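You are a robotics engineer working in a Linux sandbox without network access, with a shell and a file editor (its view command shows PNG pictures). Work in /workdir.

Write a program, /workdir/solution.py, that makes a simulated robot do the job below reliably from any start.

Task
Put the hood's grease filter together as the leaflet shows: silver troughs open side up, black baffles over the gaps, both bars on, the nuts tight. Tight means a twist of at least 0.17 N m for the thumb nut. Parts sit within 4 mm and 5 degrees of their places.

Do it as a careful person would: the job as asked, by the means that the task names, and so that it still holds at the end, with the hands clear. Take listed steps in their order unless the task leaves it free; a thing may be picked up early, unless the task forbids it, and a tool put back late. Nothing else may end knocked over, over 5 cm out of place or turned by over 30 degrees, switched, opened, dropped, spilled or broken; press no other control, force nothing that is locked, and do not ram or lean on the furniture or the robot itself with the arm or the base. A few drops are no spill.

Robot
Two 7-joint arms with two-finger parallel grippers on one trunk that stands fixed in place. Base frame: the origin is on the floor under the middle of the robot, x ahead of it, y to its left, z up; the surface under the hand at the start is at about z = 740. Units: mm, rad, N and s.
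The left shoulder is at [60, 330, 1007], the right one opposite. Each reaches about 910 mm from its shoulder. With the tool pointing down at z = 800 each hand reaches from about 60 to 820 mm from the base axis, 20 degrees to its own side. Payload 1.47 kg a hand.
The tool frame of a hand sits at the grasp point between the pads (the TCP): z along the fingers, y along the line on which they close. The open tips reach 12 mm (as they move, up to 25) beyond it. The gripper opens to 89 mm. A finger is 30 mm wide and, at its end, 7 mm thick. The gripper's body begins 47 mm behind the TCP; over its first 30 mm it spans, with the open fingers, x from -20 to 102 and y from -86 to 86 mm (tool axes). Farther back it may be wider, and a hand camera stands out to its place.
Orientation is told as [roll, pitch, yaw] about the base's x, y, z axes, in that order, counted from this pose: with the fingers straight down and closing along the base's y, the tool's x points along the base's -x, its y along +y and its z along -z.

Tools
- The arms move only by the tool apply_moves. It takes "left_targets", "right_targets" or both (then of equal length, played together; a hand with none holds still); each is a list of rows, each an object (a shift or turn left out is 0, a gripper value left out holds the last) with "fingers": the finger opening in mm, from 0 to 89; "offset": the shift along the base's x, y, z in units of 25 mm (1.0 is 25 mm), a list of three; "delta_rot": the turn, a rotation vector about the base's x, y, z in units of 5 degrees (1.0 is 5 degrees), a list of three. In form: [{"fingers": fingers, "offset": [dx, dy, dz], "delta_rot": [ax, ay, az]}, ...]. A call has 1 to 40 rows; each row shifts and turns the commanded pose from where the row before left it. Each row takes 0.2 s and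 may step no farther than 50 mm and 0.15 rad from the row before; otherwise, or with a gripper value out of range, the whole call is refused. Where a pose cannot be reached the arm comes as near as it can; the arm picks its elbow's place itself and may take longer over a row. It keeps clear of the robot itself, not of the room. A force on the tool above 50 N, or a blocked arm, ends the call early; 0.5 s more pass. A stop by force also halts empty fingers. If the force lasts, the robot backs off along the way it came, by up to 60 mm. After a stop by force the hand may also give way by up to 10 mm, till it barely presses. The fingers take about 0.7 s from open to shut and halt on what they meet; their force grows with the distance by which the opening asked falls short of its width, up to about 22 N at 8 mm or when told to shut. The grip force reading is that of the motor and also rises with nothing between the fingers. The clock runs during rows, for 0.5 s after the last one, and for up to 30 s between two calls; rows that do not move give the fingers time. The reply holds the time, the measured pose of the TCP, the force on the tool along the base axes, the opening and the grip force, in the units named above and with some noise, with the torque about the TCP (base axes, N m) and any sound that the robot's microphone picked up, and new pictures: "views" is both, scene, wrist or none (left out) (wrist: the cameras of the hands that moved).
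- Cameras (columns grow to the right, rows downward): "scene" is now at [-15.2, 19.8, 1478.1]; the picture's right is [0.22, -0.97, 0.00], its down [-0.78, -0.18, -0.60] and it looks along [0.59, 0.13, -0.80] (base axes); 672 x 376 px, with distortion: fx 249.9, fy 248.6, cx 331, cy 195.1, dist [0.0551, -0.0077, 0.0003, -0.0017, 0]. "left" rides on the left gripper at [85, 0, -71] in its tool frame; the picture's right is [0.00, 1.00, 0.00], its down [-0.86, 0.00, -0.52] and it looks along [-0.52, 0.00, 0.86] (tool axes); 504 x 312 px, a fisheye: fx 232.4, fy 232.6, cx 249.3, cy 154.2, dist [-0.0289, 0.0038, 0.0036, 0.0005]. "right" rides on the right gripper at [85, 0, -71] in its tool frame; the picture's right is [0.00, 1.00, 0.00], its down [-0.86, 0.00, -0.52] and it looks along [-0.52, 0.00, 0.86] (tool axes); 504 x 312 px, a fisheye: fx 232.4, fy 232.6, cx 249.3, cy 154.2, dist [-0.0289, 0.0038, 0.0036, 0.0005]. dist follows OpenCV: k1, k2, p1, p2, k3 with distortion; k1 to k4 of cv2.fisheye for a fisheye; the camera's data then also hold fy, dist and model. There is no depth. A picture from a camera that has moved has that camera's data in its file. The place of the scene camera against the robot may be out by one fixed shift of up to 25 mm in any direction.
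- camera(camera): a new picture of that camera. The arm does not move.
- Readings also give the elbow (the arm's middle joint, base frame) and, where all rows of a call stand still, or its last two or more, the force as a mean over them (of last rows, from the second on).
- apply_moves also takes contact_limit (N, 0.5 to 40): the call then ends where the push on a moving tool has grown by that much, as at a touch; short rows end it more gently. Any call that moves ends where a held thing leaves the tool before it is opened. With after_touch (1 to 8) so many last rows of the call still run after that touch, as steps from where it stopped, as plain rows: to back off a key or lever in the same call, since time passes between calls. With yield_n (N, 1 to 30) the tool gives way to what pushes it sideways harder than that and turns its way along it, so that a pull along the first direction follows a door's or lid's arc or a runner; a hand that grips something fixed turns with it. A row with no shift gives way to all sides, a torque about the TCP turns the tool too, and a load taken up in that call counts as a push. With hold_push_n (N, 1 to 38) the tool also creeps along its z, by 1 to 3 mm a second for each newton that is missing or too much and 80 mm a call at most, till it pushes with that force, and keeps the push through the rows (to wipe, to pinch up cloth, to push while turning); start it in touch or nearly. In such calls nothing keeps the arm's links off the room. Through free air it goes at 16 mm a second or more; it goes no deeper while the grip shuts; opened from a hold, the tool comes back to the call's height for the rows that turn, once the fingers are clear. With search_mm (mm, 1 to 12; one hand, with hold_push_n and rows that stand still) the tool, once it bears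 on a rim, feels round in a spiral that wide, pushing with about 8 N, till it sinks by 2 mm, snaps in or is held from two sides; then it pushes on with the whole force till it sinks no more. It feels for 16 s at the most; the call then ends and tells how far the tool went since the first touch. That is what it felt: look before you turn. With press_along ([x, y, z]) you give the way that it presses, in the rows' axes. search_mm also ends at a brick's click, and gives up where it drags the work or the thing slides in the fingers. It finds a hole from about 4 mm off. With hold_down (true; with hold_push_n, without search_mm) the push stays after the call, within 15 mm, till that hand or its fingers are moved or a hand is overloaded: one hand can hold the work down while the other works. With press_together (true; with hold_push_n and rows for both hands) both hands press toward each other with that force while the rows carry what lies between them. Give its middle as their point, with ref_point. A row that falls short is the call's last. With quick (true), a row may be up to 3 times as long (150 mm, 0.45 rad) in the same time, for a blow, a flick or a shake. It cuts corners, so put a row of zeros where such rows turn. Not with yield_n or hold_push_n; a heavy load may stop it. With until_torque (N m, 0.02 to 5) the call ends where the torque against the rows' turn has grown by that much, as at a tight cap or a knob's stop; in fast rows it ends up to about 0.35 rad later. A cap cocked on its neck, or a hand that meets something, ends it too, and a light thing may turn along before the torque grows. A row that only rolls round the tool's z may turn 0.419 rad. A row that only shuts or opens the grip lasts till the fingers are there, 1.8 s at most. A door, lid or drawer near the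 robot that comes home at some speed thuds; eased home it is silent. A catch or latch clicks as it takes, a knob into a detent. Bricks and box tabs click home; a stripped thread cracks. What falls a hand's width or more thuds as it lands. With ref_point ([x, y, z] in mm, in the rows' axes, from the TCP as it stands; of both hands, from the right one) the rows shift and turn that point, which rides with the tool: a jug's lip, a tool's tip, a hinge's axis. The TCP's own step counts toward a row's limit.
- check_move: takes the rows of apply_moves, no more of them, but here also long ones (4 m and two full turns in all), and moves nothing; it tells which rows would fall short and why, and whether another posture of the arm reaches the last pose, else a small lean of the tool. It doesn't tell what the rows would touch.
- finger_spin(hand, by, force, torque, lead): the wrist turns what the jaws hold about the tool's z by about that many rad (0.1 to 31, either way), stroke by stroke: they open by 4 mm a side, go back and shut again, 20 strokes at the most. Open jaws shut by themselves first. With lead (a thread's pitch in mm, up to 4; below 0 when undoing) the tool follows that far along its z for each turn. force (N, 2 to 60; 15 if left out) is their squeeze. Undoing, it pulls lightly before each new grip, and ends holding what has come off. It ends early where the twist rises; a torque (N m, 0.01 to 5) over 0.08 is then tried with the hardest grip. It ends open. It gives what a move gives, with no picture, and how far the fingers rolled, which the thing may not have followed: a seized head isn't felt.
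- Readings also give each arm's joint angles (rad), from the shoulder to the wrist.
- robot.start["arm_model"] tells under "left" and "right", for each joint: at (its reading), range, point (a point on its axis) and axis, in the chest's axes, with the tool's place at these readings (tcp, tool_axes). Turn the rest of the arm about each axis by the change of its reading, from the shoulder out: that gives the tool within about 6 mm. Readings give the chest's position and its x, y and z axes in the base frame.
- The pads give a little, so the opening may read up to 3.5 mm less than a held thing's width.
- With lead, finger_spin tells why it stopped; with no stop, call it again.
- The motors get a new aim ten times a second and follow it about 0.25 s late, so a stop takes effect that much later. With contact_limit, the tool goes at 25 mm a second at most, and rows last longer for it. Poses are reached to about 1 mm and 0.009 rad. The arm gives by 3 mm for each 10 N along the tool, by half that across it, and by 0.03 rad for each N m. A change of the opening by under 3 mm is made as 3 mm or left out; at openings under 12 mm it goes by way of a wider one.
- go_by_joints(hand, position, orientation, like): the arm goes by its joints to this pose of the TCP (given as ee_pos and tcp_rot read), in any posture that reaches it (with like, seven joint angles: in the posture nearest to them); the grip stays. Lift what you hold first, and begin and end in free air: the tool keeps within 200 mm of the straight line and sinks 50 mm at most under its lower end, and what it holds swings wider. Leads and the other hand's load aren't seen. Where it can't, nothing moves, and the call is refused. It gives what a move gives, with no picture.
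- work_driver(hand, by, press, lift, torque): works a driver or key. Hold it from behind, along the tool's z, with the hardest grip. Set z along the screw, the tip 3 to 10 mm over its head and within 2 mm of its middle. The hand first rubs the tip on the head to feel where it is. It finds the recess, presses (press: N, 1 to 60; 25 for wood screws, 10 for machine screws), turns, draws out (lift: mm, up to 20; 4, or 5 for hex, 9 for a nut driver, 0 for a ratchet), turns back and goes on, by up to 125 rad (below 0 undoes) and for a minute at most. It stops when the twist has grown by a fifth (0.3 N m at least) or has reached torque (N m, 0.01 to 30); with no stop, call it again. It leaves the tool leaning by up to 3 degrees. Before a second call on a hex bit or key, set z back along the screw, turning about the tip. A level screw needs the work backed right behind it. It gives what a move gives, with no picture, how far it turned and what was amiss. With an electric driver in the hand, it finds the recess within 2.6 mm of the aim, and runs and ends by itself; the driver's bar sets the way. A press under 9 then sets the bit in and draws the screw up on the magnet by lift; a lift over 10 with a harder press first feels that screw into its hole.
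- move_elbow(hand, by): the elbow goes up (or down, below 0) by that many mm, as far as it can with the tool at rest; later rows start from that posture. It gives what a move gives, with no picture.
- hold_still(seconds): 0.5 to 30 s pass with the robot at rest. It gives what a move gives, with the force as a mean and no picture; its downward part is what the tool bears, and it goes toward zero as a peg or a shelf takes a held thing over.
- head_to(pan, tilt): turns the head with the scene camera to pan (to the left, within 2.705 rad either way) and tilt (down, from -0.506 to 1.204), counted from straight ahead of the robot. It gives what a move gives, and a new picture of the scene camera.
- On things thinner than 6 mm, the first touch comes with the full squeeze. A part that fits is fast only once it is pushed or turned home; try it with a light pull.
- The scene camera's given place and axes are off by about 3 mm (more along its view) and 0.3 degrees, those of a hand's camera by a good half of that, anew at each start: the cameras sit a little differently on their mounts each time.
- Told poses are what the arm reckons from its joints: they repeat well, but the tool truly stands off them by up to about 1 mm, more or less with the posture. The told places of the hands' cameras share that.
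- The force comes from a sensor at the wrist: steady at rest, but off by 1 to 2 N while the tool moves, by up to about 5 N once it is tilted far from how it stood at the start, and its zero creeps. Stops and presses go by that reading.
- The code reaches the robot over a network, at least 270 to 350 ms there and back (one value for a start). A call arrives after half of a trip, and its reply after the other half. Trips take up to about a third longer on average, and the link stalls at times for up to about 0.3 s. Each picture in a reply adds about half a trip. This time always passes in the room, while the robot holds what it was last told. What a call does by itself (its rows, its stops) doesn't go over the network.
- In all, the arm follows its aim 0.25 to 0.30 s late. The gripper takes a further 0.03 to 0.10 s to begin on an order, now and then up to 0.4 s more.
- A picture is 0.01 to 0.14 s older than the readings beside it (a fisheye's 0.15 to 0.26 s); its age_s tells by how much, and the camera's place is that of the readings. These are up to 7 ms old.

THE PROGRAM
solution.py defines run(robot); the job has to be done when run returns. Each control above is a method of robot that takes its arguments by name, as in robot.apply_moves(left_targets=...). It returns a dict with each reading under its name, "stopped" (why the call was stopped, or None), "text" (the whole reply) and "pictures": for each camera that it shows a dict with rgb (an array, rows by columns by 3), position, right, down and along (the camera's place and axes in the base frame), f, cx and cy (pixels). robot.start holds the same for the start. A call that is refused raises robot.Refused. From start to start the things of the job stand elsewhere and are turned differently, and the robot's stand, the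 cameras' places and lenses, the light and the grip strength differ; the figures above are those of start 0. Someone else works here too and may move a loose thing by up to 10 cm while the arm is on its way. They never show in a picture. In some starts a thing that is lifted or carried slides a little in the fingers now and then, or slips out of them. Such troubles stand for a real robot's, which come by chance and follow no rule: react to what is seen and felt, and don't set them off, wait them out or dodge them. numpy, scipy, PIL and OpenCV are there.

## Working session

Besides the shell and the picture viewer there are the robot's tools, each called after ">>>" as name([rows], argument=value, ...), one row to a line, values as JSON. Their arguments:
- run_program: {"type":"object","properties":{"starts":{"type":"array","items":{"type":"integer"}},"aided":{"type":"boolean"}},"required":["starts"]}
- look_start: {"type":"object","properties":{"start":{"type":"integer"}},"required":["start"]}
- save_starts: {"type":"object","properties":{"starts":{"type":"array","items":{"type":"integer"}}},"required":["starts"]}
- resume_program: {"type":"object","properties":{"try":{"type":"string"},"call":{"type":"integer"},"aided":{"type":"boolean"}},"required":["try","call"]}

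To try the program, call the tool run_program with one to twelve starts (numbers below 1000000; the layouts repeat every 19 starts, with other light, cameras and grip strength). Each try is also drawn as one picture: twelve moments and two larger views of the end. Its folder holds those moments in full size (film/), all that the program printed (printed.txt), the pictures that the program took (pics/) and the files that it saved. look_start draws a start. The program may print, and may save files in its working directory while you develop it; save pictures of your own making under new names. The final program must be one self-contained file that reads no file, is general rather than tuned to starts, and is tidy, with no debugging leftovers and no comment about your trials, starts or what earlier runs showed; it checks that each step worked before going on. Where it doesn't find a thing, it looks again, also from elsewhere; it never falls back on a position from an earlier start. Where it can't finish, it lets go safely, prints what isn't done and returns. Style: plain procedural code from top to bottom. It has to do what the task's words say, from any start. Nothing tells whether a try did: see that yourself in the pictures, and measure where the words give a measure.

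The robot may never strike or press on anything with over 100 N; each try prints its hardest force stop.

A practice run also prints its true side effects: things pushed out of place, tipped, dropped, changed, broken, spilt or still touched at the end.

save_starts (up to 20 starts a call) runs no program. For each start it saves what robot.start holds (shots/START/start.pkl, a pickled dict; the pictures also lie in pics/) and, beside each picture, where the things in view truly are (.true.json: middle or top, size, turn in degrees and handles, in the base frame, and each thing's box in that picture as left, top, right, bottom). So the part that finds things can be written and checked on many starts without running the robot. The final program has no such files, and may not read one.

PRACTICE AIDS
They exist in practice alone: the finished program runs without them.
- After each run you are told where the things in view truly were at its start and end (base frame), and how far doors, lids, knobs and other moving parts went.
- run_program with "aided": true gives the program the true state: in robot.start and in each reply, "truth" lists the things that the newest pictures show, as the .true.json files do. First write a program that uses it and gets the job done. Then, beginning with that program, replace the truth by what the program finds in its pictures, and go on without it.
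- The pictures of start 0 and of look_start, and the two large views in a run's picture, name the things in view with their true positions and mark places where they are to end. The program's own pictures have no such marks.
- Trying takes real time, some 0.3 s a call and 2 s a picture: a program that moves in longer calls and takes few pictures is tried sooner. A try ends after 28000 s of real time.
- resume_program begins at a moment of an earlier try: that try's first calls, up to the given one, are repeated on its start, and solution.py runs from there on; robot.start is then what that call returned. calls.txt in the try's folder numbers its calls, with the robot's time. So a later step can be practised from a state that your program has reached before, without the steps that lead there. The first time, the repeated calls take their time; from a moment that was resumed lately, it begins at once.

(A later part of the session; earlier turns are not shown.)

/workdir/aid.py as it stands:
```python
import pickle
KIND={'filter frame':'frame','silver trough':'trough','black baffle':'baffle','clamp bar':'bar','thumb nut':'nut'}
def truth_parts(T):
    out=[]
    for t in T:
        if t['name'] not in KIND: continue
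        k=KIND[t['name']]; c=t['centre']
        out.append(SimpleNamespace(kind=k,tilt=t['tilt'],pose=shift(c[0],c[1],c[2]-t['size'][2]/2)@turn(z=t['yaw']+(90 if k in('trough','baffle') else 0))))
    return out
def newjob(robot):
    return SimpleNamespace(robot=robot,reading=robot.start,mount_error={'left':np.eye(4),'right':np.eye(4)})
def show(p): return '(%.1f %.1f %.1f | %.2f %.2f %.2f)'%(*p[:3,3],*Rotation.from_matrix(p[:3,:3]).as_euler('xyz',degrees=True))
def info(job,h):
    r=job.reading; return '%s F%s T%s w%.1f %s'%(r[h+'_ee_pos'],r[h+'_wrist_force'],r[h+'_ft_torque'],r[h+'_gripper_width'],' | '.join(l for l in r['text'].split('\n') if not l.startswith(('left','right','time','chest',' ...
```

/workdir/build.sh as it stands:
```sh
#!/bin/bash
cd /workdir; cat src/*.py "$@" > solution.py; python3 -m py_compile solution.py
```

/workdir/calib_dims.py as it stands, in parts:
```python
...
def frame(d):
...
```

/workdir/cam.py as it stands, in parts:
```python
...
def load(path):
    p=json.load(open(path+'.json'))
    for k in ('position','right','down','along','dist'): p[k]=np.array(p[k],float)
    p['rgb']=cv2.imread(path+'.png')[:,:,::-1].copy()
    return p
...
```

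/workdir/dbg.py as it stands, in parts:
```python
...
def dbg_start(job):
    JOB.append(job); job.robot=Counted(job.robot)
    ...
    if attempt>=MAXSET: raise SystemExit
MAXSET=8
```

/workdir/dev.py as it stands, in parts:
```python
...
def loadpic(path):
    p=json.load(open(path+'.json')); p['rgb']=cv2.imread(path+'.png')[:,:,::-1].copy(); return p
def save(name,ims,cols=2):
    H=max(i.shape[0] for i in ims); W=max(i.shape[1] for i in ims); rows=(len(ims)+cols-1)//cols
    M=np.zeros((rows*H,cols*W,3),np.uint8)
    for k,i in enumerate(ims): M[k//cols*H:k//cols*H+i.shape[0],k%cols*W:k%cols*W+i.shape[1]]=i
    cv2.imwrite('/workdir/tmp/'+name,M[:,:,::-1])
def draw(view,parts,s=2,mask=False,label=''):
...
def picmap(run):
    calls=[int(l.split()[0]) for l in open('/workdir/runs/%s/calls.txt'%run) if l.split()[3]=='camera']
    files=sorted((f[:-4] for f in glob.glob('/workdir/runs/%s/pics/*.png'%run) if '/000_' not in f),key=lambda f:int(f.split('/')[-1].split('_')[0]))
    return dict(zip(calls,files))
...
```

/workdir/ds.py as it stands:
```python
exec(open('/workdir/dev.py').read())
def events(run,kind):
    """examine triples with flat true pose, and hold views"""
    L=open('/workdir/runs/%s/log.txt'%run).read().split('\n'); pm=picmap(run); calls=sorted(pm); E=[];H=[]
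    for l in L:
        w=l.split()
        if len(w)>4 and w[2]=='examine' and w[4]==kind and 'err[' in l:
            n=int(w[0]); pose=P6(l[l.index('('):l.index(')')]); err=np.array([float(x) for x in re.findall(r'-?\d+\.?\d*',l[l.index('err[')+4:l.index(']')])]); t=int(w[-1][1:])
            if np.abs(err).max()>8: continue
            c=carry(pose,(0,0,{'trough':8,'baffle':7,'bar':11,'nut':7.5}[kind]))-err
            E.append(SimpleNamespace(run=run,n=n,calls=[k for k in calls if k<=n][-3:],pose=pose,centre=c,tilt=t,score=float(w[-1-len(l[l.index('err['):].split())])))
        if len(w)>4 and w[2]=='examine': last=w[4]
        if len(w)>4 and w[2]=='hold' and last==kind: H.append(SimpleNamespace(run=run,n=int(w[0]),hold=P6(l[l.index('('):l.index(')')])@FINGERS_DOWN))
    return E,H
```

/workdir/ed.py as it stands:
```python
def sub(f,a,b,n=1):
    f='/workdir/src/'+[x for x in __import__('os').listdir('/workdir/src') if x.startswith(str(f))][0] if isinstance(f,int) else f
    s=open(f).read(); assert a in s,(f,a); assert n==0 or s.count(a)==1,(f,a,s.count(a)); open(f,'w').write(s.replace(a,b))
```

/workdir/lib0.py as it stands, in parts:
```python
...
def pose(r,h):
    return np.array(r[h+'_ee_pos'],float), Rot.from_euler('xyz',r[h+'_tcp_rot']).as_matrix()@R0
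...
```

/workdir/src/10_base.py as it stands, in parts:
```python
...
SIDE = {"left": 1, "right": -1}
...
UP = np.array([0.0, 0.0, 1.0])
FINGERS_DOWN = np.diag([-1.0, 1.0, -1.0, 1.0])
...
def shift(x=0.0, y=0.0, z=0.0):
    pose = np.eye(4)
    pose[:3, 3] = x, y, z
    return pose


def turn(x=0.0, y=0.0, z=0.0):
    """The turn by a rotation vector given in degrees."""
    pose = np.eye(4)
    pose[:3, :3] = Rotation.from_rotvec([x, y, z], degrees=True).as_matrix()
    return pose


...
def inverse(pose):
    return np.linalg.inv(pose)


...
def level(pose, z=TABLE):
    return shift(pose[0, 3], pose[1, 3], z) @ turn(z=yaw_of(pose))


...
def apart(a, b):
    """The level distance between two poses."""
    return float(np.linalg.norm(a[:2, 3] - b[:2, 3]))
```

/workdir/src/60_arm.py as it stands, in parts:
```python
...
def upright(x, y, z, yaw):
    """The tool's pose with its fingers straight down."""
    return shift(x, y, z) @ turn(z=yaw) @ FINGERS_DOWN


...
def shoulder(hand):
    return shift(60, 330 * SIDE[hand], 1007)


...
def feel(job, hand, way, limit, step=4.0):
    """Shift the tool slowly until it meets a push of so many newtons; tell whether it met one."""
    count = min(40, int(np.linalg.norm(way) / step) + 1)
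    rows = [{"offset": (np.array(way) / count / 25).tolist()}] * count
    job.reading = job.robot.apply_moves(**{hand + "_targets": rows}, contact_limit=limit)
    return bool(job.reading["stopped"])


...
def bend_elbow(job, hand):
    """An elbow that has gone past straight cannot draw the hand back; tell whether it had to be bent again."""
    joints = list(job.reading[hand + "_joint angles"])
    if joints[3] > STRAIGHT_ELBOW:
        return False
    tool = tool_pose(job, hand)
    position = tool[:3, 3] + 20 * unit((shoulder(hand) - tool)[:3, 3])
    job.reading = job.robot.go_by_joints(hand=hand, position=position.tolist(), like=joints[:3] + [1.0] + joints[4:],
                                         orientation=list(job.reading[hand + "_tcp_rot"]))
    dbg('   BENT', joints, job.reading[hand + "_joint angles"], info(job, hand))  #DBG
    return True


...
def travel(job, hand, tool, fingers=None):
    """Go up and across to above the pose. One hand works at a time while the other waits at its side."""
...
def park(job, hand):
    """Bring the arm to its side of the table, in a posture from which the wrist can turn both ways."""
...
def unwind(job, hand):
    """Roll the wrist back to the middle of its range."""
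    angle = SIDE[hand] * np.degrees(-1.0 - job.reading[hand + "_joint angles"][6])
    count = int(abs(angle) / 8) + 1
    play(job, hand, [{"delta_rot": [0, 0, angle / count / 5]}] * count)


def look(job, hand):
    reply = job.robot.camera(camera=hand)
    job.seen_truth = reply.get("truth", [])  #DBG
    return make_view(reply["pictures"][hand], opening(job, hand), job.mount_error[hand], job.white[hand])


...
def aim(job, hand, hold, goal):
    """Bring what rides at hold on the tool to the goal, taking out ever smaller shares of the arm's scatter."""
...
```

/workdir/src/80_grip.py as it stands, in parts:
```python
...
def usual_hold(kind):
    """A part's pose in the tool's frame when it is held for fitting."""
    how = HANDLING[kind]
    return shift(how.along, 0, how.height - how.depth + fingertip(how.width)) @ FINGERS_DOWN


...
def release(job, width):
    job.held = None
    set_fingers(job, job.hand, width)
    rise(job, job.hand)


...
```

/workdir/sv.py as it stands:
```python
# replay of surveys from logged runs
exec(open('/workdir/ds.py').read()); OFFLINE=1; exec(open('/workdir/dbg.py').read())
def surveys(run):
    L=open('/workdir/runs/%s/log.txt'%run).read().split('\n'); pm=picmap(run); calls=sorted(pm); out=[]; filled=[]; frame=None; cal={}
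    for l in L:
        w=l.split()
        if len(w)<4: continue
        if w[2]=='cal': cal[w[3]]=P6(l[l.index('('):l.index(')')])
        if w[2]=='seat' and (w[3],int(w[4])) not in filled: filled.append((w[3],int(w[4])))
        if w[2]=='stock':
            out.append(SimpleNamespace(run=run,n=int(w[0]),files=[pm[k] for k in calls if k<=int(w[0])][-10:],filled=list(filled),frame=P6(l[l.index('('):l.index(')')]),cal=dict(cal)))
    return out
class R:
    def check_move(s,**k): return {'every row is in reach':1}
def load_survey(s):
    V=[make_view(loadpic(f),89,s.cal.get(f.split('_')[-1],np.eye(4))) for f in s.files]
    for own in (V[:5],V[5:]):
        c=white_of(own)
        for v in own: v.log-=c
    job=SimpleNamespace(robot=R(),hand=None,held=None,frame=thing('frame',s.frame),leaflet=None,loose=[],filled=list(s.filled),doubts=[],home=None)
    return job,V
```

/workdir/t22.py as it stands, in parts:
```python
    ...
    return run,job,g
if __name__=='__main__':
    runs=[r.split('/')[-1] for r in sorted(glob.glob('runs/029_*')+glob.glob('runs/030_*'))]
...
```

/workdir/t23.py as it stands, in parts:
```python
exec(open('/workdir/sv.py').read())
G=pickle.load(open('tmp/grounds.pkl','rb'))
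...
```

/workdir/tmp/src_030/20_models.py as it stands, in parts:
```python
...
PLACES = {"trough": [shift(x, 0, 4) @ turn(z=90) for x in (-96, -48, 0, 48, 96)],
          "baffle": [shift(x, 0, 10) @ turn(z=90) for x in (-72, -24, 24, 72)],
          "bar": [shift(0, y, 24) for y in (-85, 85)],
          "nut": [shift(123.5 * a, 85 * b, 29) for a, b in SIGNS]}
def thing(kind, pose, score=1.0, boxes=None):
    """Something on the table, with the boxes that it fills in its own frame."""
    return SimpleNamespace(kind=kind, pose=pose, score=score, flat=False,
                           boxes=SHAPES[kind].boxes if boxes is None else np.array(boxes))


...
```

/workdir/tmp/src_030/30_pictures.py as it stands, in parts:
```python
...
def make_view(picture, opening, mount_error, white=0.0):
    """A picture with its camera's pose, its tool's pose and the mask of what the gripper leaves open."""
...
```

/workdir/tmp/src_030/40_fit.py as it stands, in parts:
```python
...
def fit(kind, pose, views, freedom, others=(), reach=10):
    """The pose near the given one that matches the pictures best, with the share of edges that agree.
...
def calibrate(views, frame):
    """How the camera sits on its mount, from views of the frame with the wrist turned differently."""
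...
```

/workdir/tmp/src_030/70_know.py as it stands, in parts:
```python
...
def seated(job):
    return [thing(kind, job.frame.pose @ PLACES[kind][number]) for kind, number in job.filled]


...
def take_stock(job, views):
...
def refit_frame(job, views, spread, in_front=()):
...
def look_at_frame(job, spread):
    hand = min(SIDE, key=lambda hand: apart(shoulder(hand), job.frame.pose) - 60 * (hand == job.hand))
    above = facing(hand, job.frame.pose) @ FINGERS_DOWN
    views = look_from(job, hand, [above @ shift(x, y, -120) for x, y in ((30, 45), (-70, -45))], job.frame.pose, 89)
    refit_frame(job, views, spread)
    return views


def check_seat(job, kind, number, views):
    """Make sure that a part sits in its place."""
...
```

```bash
cd /workdir && python3 - <<'E'
from ed import sub
sub(90,"for torque in (0.25, 0.25, 0.25, 0.23, 0.21):","for torque in (0.25, 0.25, 0.25, 0.23, 0.21, 0.19):")
E
tail -n 25 runs/029_start105/calls.txt | tr '\n' ';'; cat > exp15.py <<'E'


def run(robot):
    job = SimpleNamespace(robot=robot, reading=robot.start, hand=None, held=None, frame=None, home=None, leaflet=None,
                          boards=[], bare=None, loose=[], filled=[], doubts=[], calibrated=set(), checked=set(),
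                          mount_error={hand: np.eye(4) for hand in SIDE}, white={hand: 0.0 for hand in SIDE})
    dbg_start(job)
    def nuts(hand):
        look(job,hand); return [t for t in job.seen_truth if t['name']=='thumb nut']
    park(job,'left'); park(job,'right')
    travel(job,'left',upright(560,80,950,90),89)
    for t in nuts('left'):
        c=np.array(t['centre'],float)
        hand=min(SIDE,key=lambda h:apart(shoulder(h),shift(*c)))
        tool=shift(c[0],c[1],769)@turn(z=90*SIDE[hand])@inverse(usual_hold('nut'))
        def yaw(): return min(nuts(hand),key=lambda u:np.linalg.norm(c-u['centre']))['yaw']
        out=[]
        for torque in (0.17,0.19):
            travel(job,hand,shift(z=50)@tool,38); y0=yaw()
            aim(job,hand,np.eye(4),shift(z=20)@tool); feel(job,hand,-20*UP,4)
            job.reading=robot.finger_spin(hand=hand,by=3,force=15,torque=torque,lead=1.0); why=job.reading['stopped']
            release(job,38); unwind(job,hand); travel(job,hand,shift(z=50)@tool,38)
            out.append((torque,y0,yaw(),why and why[-24:]))
        print(c,out)
    park(job,job.hand)
E
./build.sh aid.py dbg.py exp15.py
```

```text
520 1512.8 s apply_moves;521 1513.9 s apply_moves;522 1514.9 s apply_moves;523 1516.0 s apply_moves;524 1517.0 s apply_moves;525 1519.3 s apply_moves;526 1582.6 s finger_spin;527 1642.5 s finger_spin;528 1721.4 s finger_spin;529 1788.7 s finger_spin;530 1843.2 s finger_spin;531 1844.4 s apply_moves;532 1845.7 s apply_moves;533 1847.9 s apply_moves;534 1852.0 s apply_moves;535 1852.3 s camera;536 1856.8 s apply_moves;537 1857.1 s camera;538 1859.4 s apply_moves;539 1859.7 s camera;540 1861.9 s apply_moves;541 1862.2 s camera;542 1863.7 s apply_moves;543 1867.8 s apply_moves;544 1868.9 s go_by_joints;
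```

>>> resume_program(try="029_start105", call=544, aided=true)

```text
start 105: the program ran to its end; ended at 2118 s after 100 calls; force stops 0; side effects: none; picture: runs/034_start105/film.png
truly, at the start (base frame, mm): filter frame middle [572.0, 46.0, 759.0], turned -94.0 degrees; silver trough middle [487.0, 311.0, 756.0], turned 3.0 degrees; silver trough middle [547.0, 314.0, 756.0], turned 3.0 degrees; silver trough middle [607.0, 317.0, 756.0], turned 3.0 degrees; silver trough middle [667.0, 320.0, 756.0], turned 3.0 degrees; silver trough middle [727.0, 323.0, 756.0], turned 3.0 degrees; black baffle middle [561.0, -223.0, 755.0], turned 0.0 degrees; black baffle middle [621.0, -223.0, 755.0], turned 0.0 degrees; black baffle middle [681.0, -223.0, 755.0], turned 0.0 degrees; black baffle middle [741.0, -224.0, 755.0], turned 0.0 degrees; clamp bar middle [605.0, 455.0, 759.0], turned 3.0 degrees; clamp bar middle [625.0, -361.0, 759.0], turned 0.0 degrees; thumb nut middle [501.0, -142.0, 755.0], turned -90.0 degrees; thumb nut middle [459.0, -208.0, 752.0], turned 159.0 degrees; thumb nut middle [458.0, -134.0, 751.0], turned 98.0 degrees; thumb nut middle [466.0, -300.0, 755.0], turned -90.0 degrees
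truly, at the end (base frame, mm): filter frame middle [571.0, 49.0, 759.0], turned -93.0 degrees; silver trough middle [578.0, 144.0, 752.0], turned 87.0 degrees; silver trough middle [575.0, 97.0, 752.0], turned 87.0 degrees; silver trough middle [572.0, 48.0, 752.0], turned 87.0 degrees; silver trough middle [569.0, 1.0, 752.0], turned 87.0 degrees; silver trough middle [566.0, -47.0, 752.0], turned 87.0 degrees; black baffle middle [568.0, -24.0, 757.0], turned -94.0 degrees; black baffle middle [570.0, 23.0, 757.0], turned -93.0 degrees; black baffle middle [573.0, 72.0, 757.0], turned -93.0 degrees; black baffle middle [576.0, 120.0, 757.0], turned -93.0 degrees; clamp bar middle [657.0, 43.0, 775.0], turned -93.0 degrees; clamp bar middle [487.0, 53.0, 775.0], turned 87.0 degrees; thumb nut middle [479.0, -69.0, 777.0], turned -50.0 degrees; thumb nut middle [663.0, 166.0, 777.0], turned -96.0 degrees; thumb nut middle [494.0, 176.0, 777.0], turned 111.0 degrees; thumb nut middle [649.0, -79.0, 777.0], turned -63.0 degrees
[479. -69. 777.] [(0.17, -50.0, -50.0, ' to the torque asked for'), (0.19, -50.0, -50.0, ' to the torque asked for')]
[664. 166. 777.] [(0.17, -96.0, -96.0, ' to the torque asked for'), (0.19, -96.0, -96.0, ' to the torque asked for')]
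[494. 177. 777.] [(0.17, 112.0, 112.0, ' to the torque asked for'), (0.19, 112.0, 111.0, ' to the torque asked for')]
[648. -79. 777.] [(0.17, -63.0, -63.0, ' to the torque asked for'), (0.19, -63.0, -63.0, ' to the torque asked for')]
```

```bash
cd /workdir; cat > t24.py <<'E'
exec(open('/workdir/sv.py').read())
def before_surveys(run):
    pm=picmap(run); calls=sorted(pm); out=[]
    for i,k in enumerate(calls):
        p=json.load(open(pm[k]+'.json'))
        v=make_view(loadpic(pm[k]),89,np.eye(4)) if abs(p['position'][2]-1021)<6 else None
        if v is not None and i>10 and abs(json.load(open(pm[calls[i-1]]+'.json'))['position'][2]-1021)>6: out.append(i)
    return pm,calls,out
if __name__=='__main__':
    run=sys.argv[1]; pm,calls,out=before_surveys(run); ims=[]
    for i in out[:int(sys.argv[2])]:
        for k in calls[i-3:i]: ims.append(put(loadpic(pm[k])['rgb'],k))
    print([calls[i] for i in out]); save('before.png',ims,3)
E
python3 t24.py 030_start116 3
```

```text
[186, 221, 443, 603]
```

View /workdir/tmp/before.png

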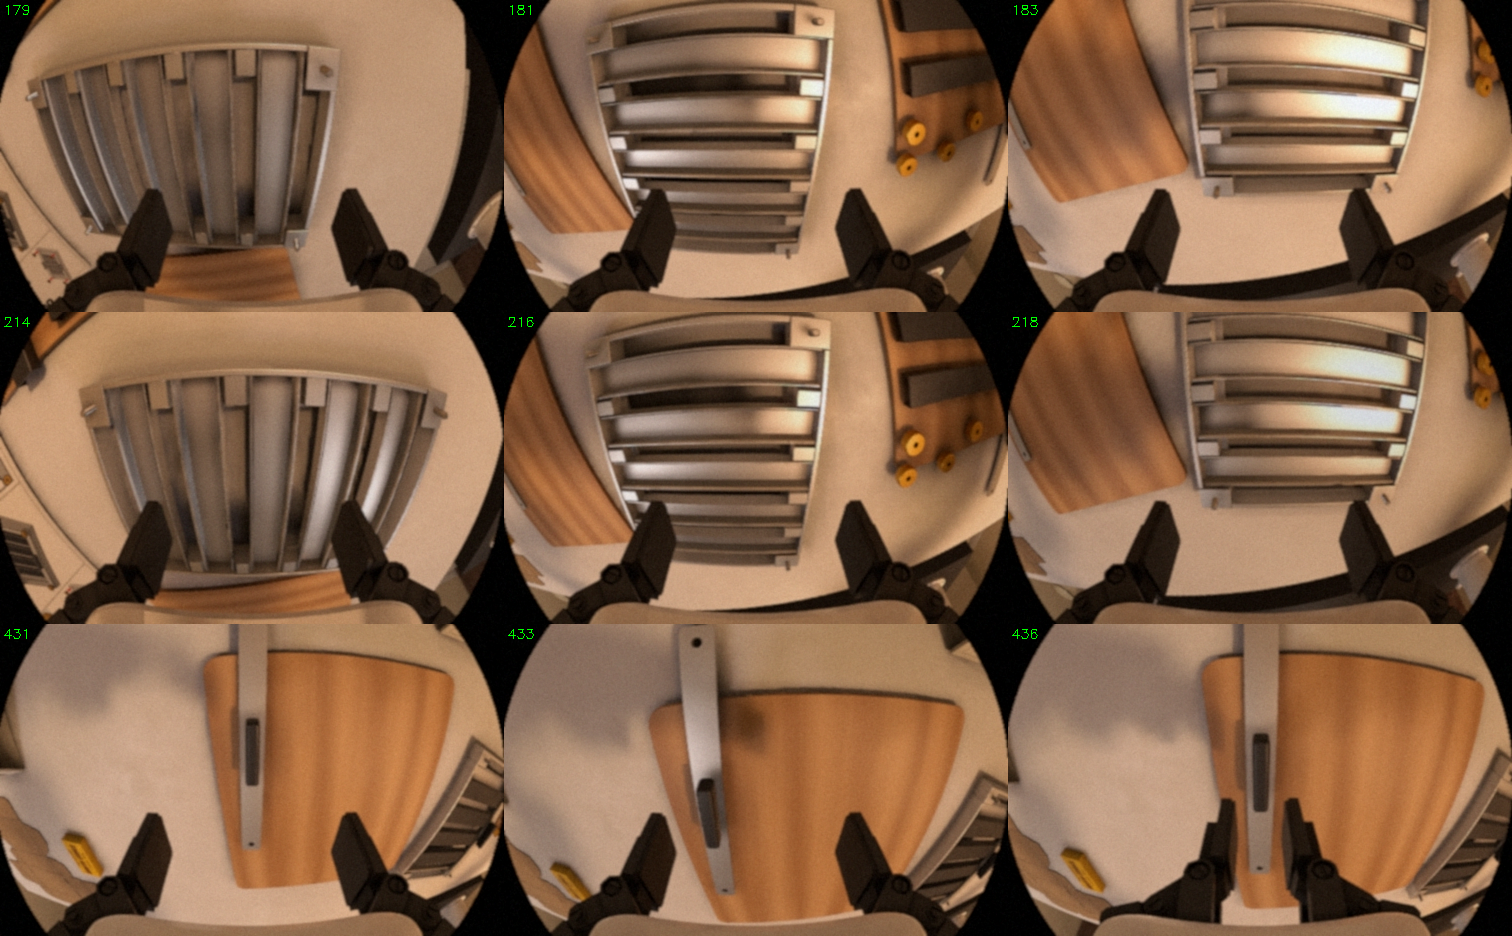

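```bash
cd /workdir && cat > t25.py <<'E'
exec(open('/workdir/sv.py').read())
run='030_start116'; pm=picmap(run); calls=sorted(pm)
V=[make_view(loadpic(pm[k]),89,np.eye(4)) for k in calls[:10]]
job,V=load_survey(SimpleNamespace(files=[pm[k] for k in calls[:10]],cal={},filled=[],frame=np.eye(4))); job.frame=None; take_stock(job,V)
cal={}
for ks in (calls[10:13],calls[13:16]):
    vs=[make_view(loadpic(pm[k]),89,np.eye(4)) for k in ks]; m,p=calibrate(vs,job.frame.pose); cal[pm[ks[0]].split('_')[-1]]=m; print(ks,show(m),show(p))
job.loose=[p for p in job.loose if p.kind!='trough']
ims=[]
for ks in ((181,183),(216,218)):
    vs=[make_view(loadpic(pm[k]),89,cal['left']) for k in ks]
    job.filled=[('trough',n) for n in range(5)]
    f=max((fit('frame',shift(x,0,0)@job.frame.pose,vs,(5,5,0,0,0,1),seated(job)) for x in range(-140,20,10)),key=lambda r:r[1]); job.frame.pose=f[0]
    refit_frame(job,vs,2)
    for n in range(5):
        job.filled=[('trough',n) for n in range(5)]
        try: check_seat(job,'trough',n,vs)
        except Setback as e: print('FAIL')
    ims+=[draw(v,[('trough',job.frame.pose@p) for p in PLACES['trough']],1.5 and 2) for v in vs]
save('seat.png',ims[:2],1)
E
python3 t25.py; grep -h " seat " runs/025_*/log.txt | python3 -c "
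import sys,re,numpy as np,collections
D=collections.defaultdict(list)
for l in sys.stdin:
    w=l.split(); v=[float(x) for x in re.findall(r'-?\d+\.?\d*',l[l.index('('):])]
    D[w[3]].append((np.linalg.norm(v[:3]),np.hypot(v[3],v[4]),v[6]))
for k,v in D.items():
    v=np.array(v); print(k,len(v),'dist',np.sort(v[:,0])[-5:].round(1),'tilt',np.sort(v[:,1])[-5:].round(1),'score',np.sort(v[:,2])[:8])
"
```

```text
stock frame (654.5 11.4 740.0 | 0.00 -0.00 163.50) 1.13 ['1.13', '0.78', '0.66'] leaflet [855.  -8.] 0.95 2
    trough (523,277,743|0.84) (645,276,744|0.82) (586,277,742|0.78) (705,276,746|0.76) (765,275,745|0.73)
    baffle (782,-251,748|1.08) (601,-256,749|1.08) (662,-255,747|1.04) (735,-233,748|0.93)
    bar (522,-385,748|0.97) (726,404,746|0.85)
    nut (510,-224,753|0.90) (506,-164,744|0.90) (544,-168,744|0.90) (540,-276,744|0.90)
[26, 28, 30] (-0.4 1.3 1.3 | -0.01 -0.07 -0.04) (654.8 10.2 740.0 | -0.00 -0.00 163.66)
[34, 36, 38] (-1.5 1.2 -0.3 | -0.07 0.04 0.04) (655.1 11.1 740.0 | 0.02 -0.02 163.79)
   frame (661.4 7.7 739.9 | -0.00 0.00 163.94) 0.61 
   seat trough 0 (0.0 0.0 0.0 | 0.00 0.00 0.00) 0.00
FAIL
   seat trough 1 (-2.8 0.3 -0.8 | 1.00 0.15 -0.52) 0.58
   seat trough 2 (-0.4 0.6 -0.1 | -1.07 0.22 -0.47) 0.69
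   seat trough 3 (-0.8 0.8 4.8 | -0.35 -0.38 0.14) 0.77
FAIL
   seat trough 4 (-0.8 0.5 1.4 | -1.21 -0.16 -0.09) 0.68
   frame (661.1 7.7 739.9 | -0.00 0.00 163.96) 0.62 
   seat trough 0 (0.0 0.0 0.0 | 0.00 0.00 -0.00) 0.00
FAIL
   seat trough 1 (0.8 0.9 0.3 | 2.11 -0.03 0.18) 0.50
FAIL
   seat trough 2 (-0.9 -1.3 0.9 | 0.64 0.33 0.09) 0.68
   seat trough 3 (-0.8 1.1 4.4 | -0.92 -0.37 -0.06) 0.75
FAIL
   seat trough 4 (-0.6 0.6 1.0 | -1.28 -0.29 -0.32) 0.70
trough 120 dist [2.4 2.4 2.4 2.6 3.3] tilt [2.  2.1 2.1 2.3 2.3] score [0.66 0.69 0.7  0.7  0.7  0.7  0.71 0.71]
baffle 96 dist [2.4 2.4 2.4 2.5 3.5] tilt [0.9 0.9 0.9 1.1 1.3] score [0.68 0.68 0.75 0.76 0.77 0.79 0.8  0.8 ]
bar 48 dist [1.6 1.7 1.7 1.8 2.6] tilt [0.6 0.7 0.7 0.7 0.8] score [0.64 0.64 0.64 0.65 0.66 0.69 0.69 0.69]
nut 96 dist [2.3 2.3 2.3 2.5 2.5] tilt [2.1 2.2 2.3 2.6 2.6] score [0.69 0.69 0.7  0.7  0.71 0.71 0.71 0.71]
```

```bash
cd /workdir && python3 - <<'E'
s=open('t25.py').read()
s=s.replace("f=max((fit('frame',shift(x,0,0)@job.frame.pose,vs,(5,5,0,0,0,1),seated(job)) for x in range(-140,20,10)),key=lambda r:r[1]); job.frame.pose=f[0]",
"F=[fit('frame',shift(x,0,0)@F0,vs,(5,5,0,0,0,1),[thing('trough',shift(x,0,0)@F0@p) for p in PLACES['trough']]) for x in range(-140,20,10)]; job.frame.pose=max(F,key=lambda r:r[1])[0]")
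s=s.replace("ims=[]","ims=[]; F0=job.frame.pose")
open('t25.py','w').write(s)
E
python3 t25.py | tail -16
```

```text
   seat trough 0 (-0.0 0.0 0.0 | 0.00 0.00 0.00) 0.00
FAIL
   seat trough 1 (-2.8 0.4 -0.8 | 1.40 0.14 -0.34) 0.58
   seat trough 2 (-0.4 0.6 -0.1 | -1.13 0.22 -0.47) 0.69
   seat trough 3 (-0.8 0.8 4.8 | -0.35 -0.38 0.14) 0.77
FAIL
   seat trough 4 (-0.8 0.4 1.4 | -1.17 -0.12 -0.10) 0.67
   frame (661.1 7.7 739.9 | -0.00 0.00 163.96) 0.62 
   seat trough 0 (0.0 0.0 0.0 | 0.00 0.00 0.00) 0.00
FAIL
   seat trough 1 (0.9 0.9 0.2 | 2.22 -0.03 0.14) 0.49
FAIL
   seat trough 2 (-0.9 -1.0 1.0 | 0.98 0.24 0.13) 0.67
   seat trough 3 (-1.1 1.2 5.2 | -0.89 -0.13 -0.05) 0.74
FAIL
   seat trough 4 (-0.6 0.6 1.0 | -1.30 -0.29 -0.31) 0.70
```

View /workdir/tmp/seat.png

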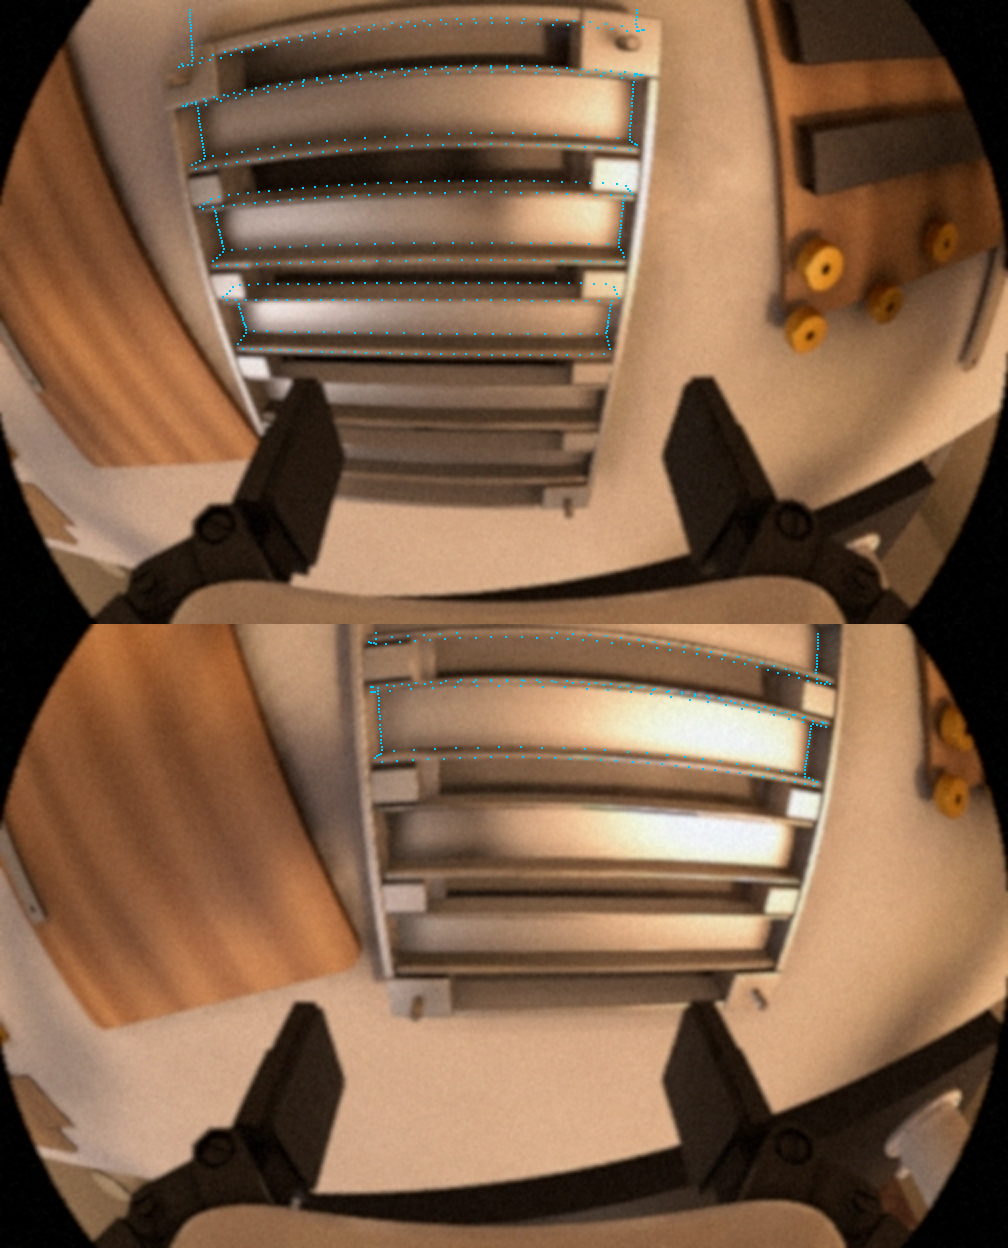

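```bash
cd /workdir && python3 - <<'E'
s=open('t25.py').read()
import re
a=s.index("    F=[fit("); b=s.index("    refit_frame")
s=s[:a]+"    g=level(vs[1].tool@inverse(shift(-70,-45,-120))@FINGERS_DOWN); job.frame.pose=g if g[:3,0]@F0[:3,0]>0 else g@turn(z=180)\n"+s[b:]
open('t25.py','w').write(s)
E
python3 t25.py | tail -16
```

```text
[26, 28, 30] (-0.4 1.3 1.3 | -0.01 -0.07 -0.04) (654.8 10.2 740.0 | -0.00 -0.00 163.66)
[34, 36, 38] (-1.5 1.2 -0.3 | -0.07 0.04 0.04) (655.1 11.1 740.0 | 0.02 -0.02 163.79)
   frame (568.7 34.4 740.0 | 0.00 -0.00 163.87) 0.75 
   seat trough 0 (-0.4 0.9 -0.3 | -1.15 0.20 -0.37) 0.69
   seat trough 1 (-0.8 1.2 4.8 | -0.38 -0.39 0.20) 0.77
FAIL
   seat trough 2 (-0.8 0.9 1.3 | -1.24 -0.21 -0.10) 0.68
   seat trough 3 (0.0 1.1 2.0 | -1.24 -0.10 -0.01) 0.75
   seat trough 4 (0.2 1.2 2.1 | -1.64 -0.01 -0.14) 0.73
   frame (568.7 34.5 740.0 | -0.00 -0.00 163.85) 0.76 
   seat trough 0 (-0.8 -1.6 0.8 | -0.55 0.40 -0.00) 0.69
   seat trough 1 (-4.0 1.0 2.1 | -0.96 -0.54 -0.02) 0.76
FAIL
   seat trough 2 (-0.5 0.8 0.9 | -1.27 -0.29 -0.24) 0.69
   seat trough 3 (-0.2 0.7 1.6 | -1.53 -0.18 0.11) 0.77
   seat trough 4 (0.1 0.9 1.9 | -1.40 0.04 -0.08) 0.74
```

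```bash
cd /workdir && python3 - <<'E'
from ed import sub
sub(90,'''        if kind not in job.checked:
            views = look_at_frame(job, 2)
            for number in range(len(places)):
                check_seat(job, kind, number, views)
            job.checked.add(kind)
''','''        unchecked = [number for number in range(len(places)) if (kind, number) not in job.checked]
        views = look_at_frame(job, 2) if unchecked else []
        for number in unchecked:
            job.checked.add((kind, number))
            check_seat(job, kind, number, views)
''')
import glob,re,numpy as np,collections
D=collections.defaultdict(list)
for f in glob.glob('runs/025_*/log.txt'):
    kind=None
    for l in open(f):
        w=l.split()
        if len(w)<4: continue
        if w[2]=='examine': kind=w[4]; D['examine '+kind].append(float(l[l.index(')')+1:].split()[0]))
        if w[2]=='near': D['near '+str(kind)].append(float(w[-2])); D['neardist '+str(kind)].append(-float(w[-1]))
        if w[2]=='frame': D['frame'].append(float(l[l.index(')')+1:].split()[0]))
        if w[2]=='hold': D['hold '+kind].append(float(w[-1]))
        if w[2]=='cal': D['cal']+=[float(x) for x in re.findall(r'\d+\.\d*',l[l.rindex('['):])]
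for k in sorted(D): print(k,len(D[k]),np.sort(D[k])[:9])
E
```

```text
cal 72 [0.7  0.71 0.73 0.74 0.74 0.74 0.75 0.75 0.75]
examine baffle 57 [0.75 0.76 0.79 0.79 0.79 0.8  0.8  0.8  0.81]
examine bar 24 [0.76 0.76 0.81 0.81 0.81 0.82 0.82 0.82 0.83]
examine nut 71 [0.73 0.75 0.75 0.77 0.79 0.83 0.84 0.85 0.85]
examine trough 76 [0.68 0.69 0.69 0.69 0.7  0.7  0.71 0.72 0.72]
frame 316 [0.58 0.65 0.65 0.65 0.66 0.66 0.67 0.67 0.67]
hold baffle 48 [0.78 0.81 0.85 0.85 0.86 0.86 0.87 0.87 0.88]
hold bar 29 [0.77 0.77 0.79 0.79 0.8  0.8  0.81 0.81 0.82]
hold nut 49 [0.57 0.67 0.69 0.73 0.74 0.77 0.78 0.79 0.79]
hold trough 60 [0.59 0.59 0.6  0.61 0.62 0.63 0.64 0.64 0.66]
near None 9 [0.68 0.72 0.73 0.74 0.77 0.77 0.79 0.8  0.83]
near baffle 57 [0.79 0.8  0.8  0.81 0.82 0.82 0.82 0.83 0.83]
near bar 24 [0.84 0.87 0.88 0.88 0.88 0.88 0.89 0.89 0.89]
near nut 80 [0.67 0.71 0.74 0.75 0.76 0.77 0.77 0.77 0.77]
near trough 76 [0.3  0.66 0.72 0.74 0.75 0.75 0.77 0.77 0.78]
neardist None 9 [-0.9 -0.8 -0.7 -0.6 -0.4 -0.3 -0.3 -0.3 -0.3]
neardist baffle 57 [-4.5 -3.  -2.9 -1.3 -1.  -0.9 -0.8 -0.7 -0.7]
neardist bar 24 [-1.2 -1.1 -0.9 -0.9 -0.9 -0.8 -0.8 -0.8 -0.8]
neardist nut 80 [-27.8  -1.8  -1.3  -1.3  -1.2  -1.1  -1.   -1.   -1. ]
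neardist trough 76 [-10.5  -1.3  -1.2  -0.8  -0.8  -0.8  -0.7  -0.7  -0.6]
```

```bash
cd /workdir && sed -i 's/^MAXSET=8/MAXSET=30/' dbg.py && ./build.sh aid.py dbg.py && awk 'length>120 && !/#DBG/ {print FILENAME": "FNR}' src/*.py
```

```text
(no output)
```

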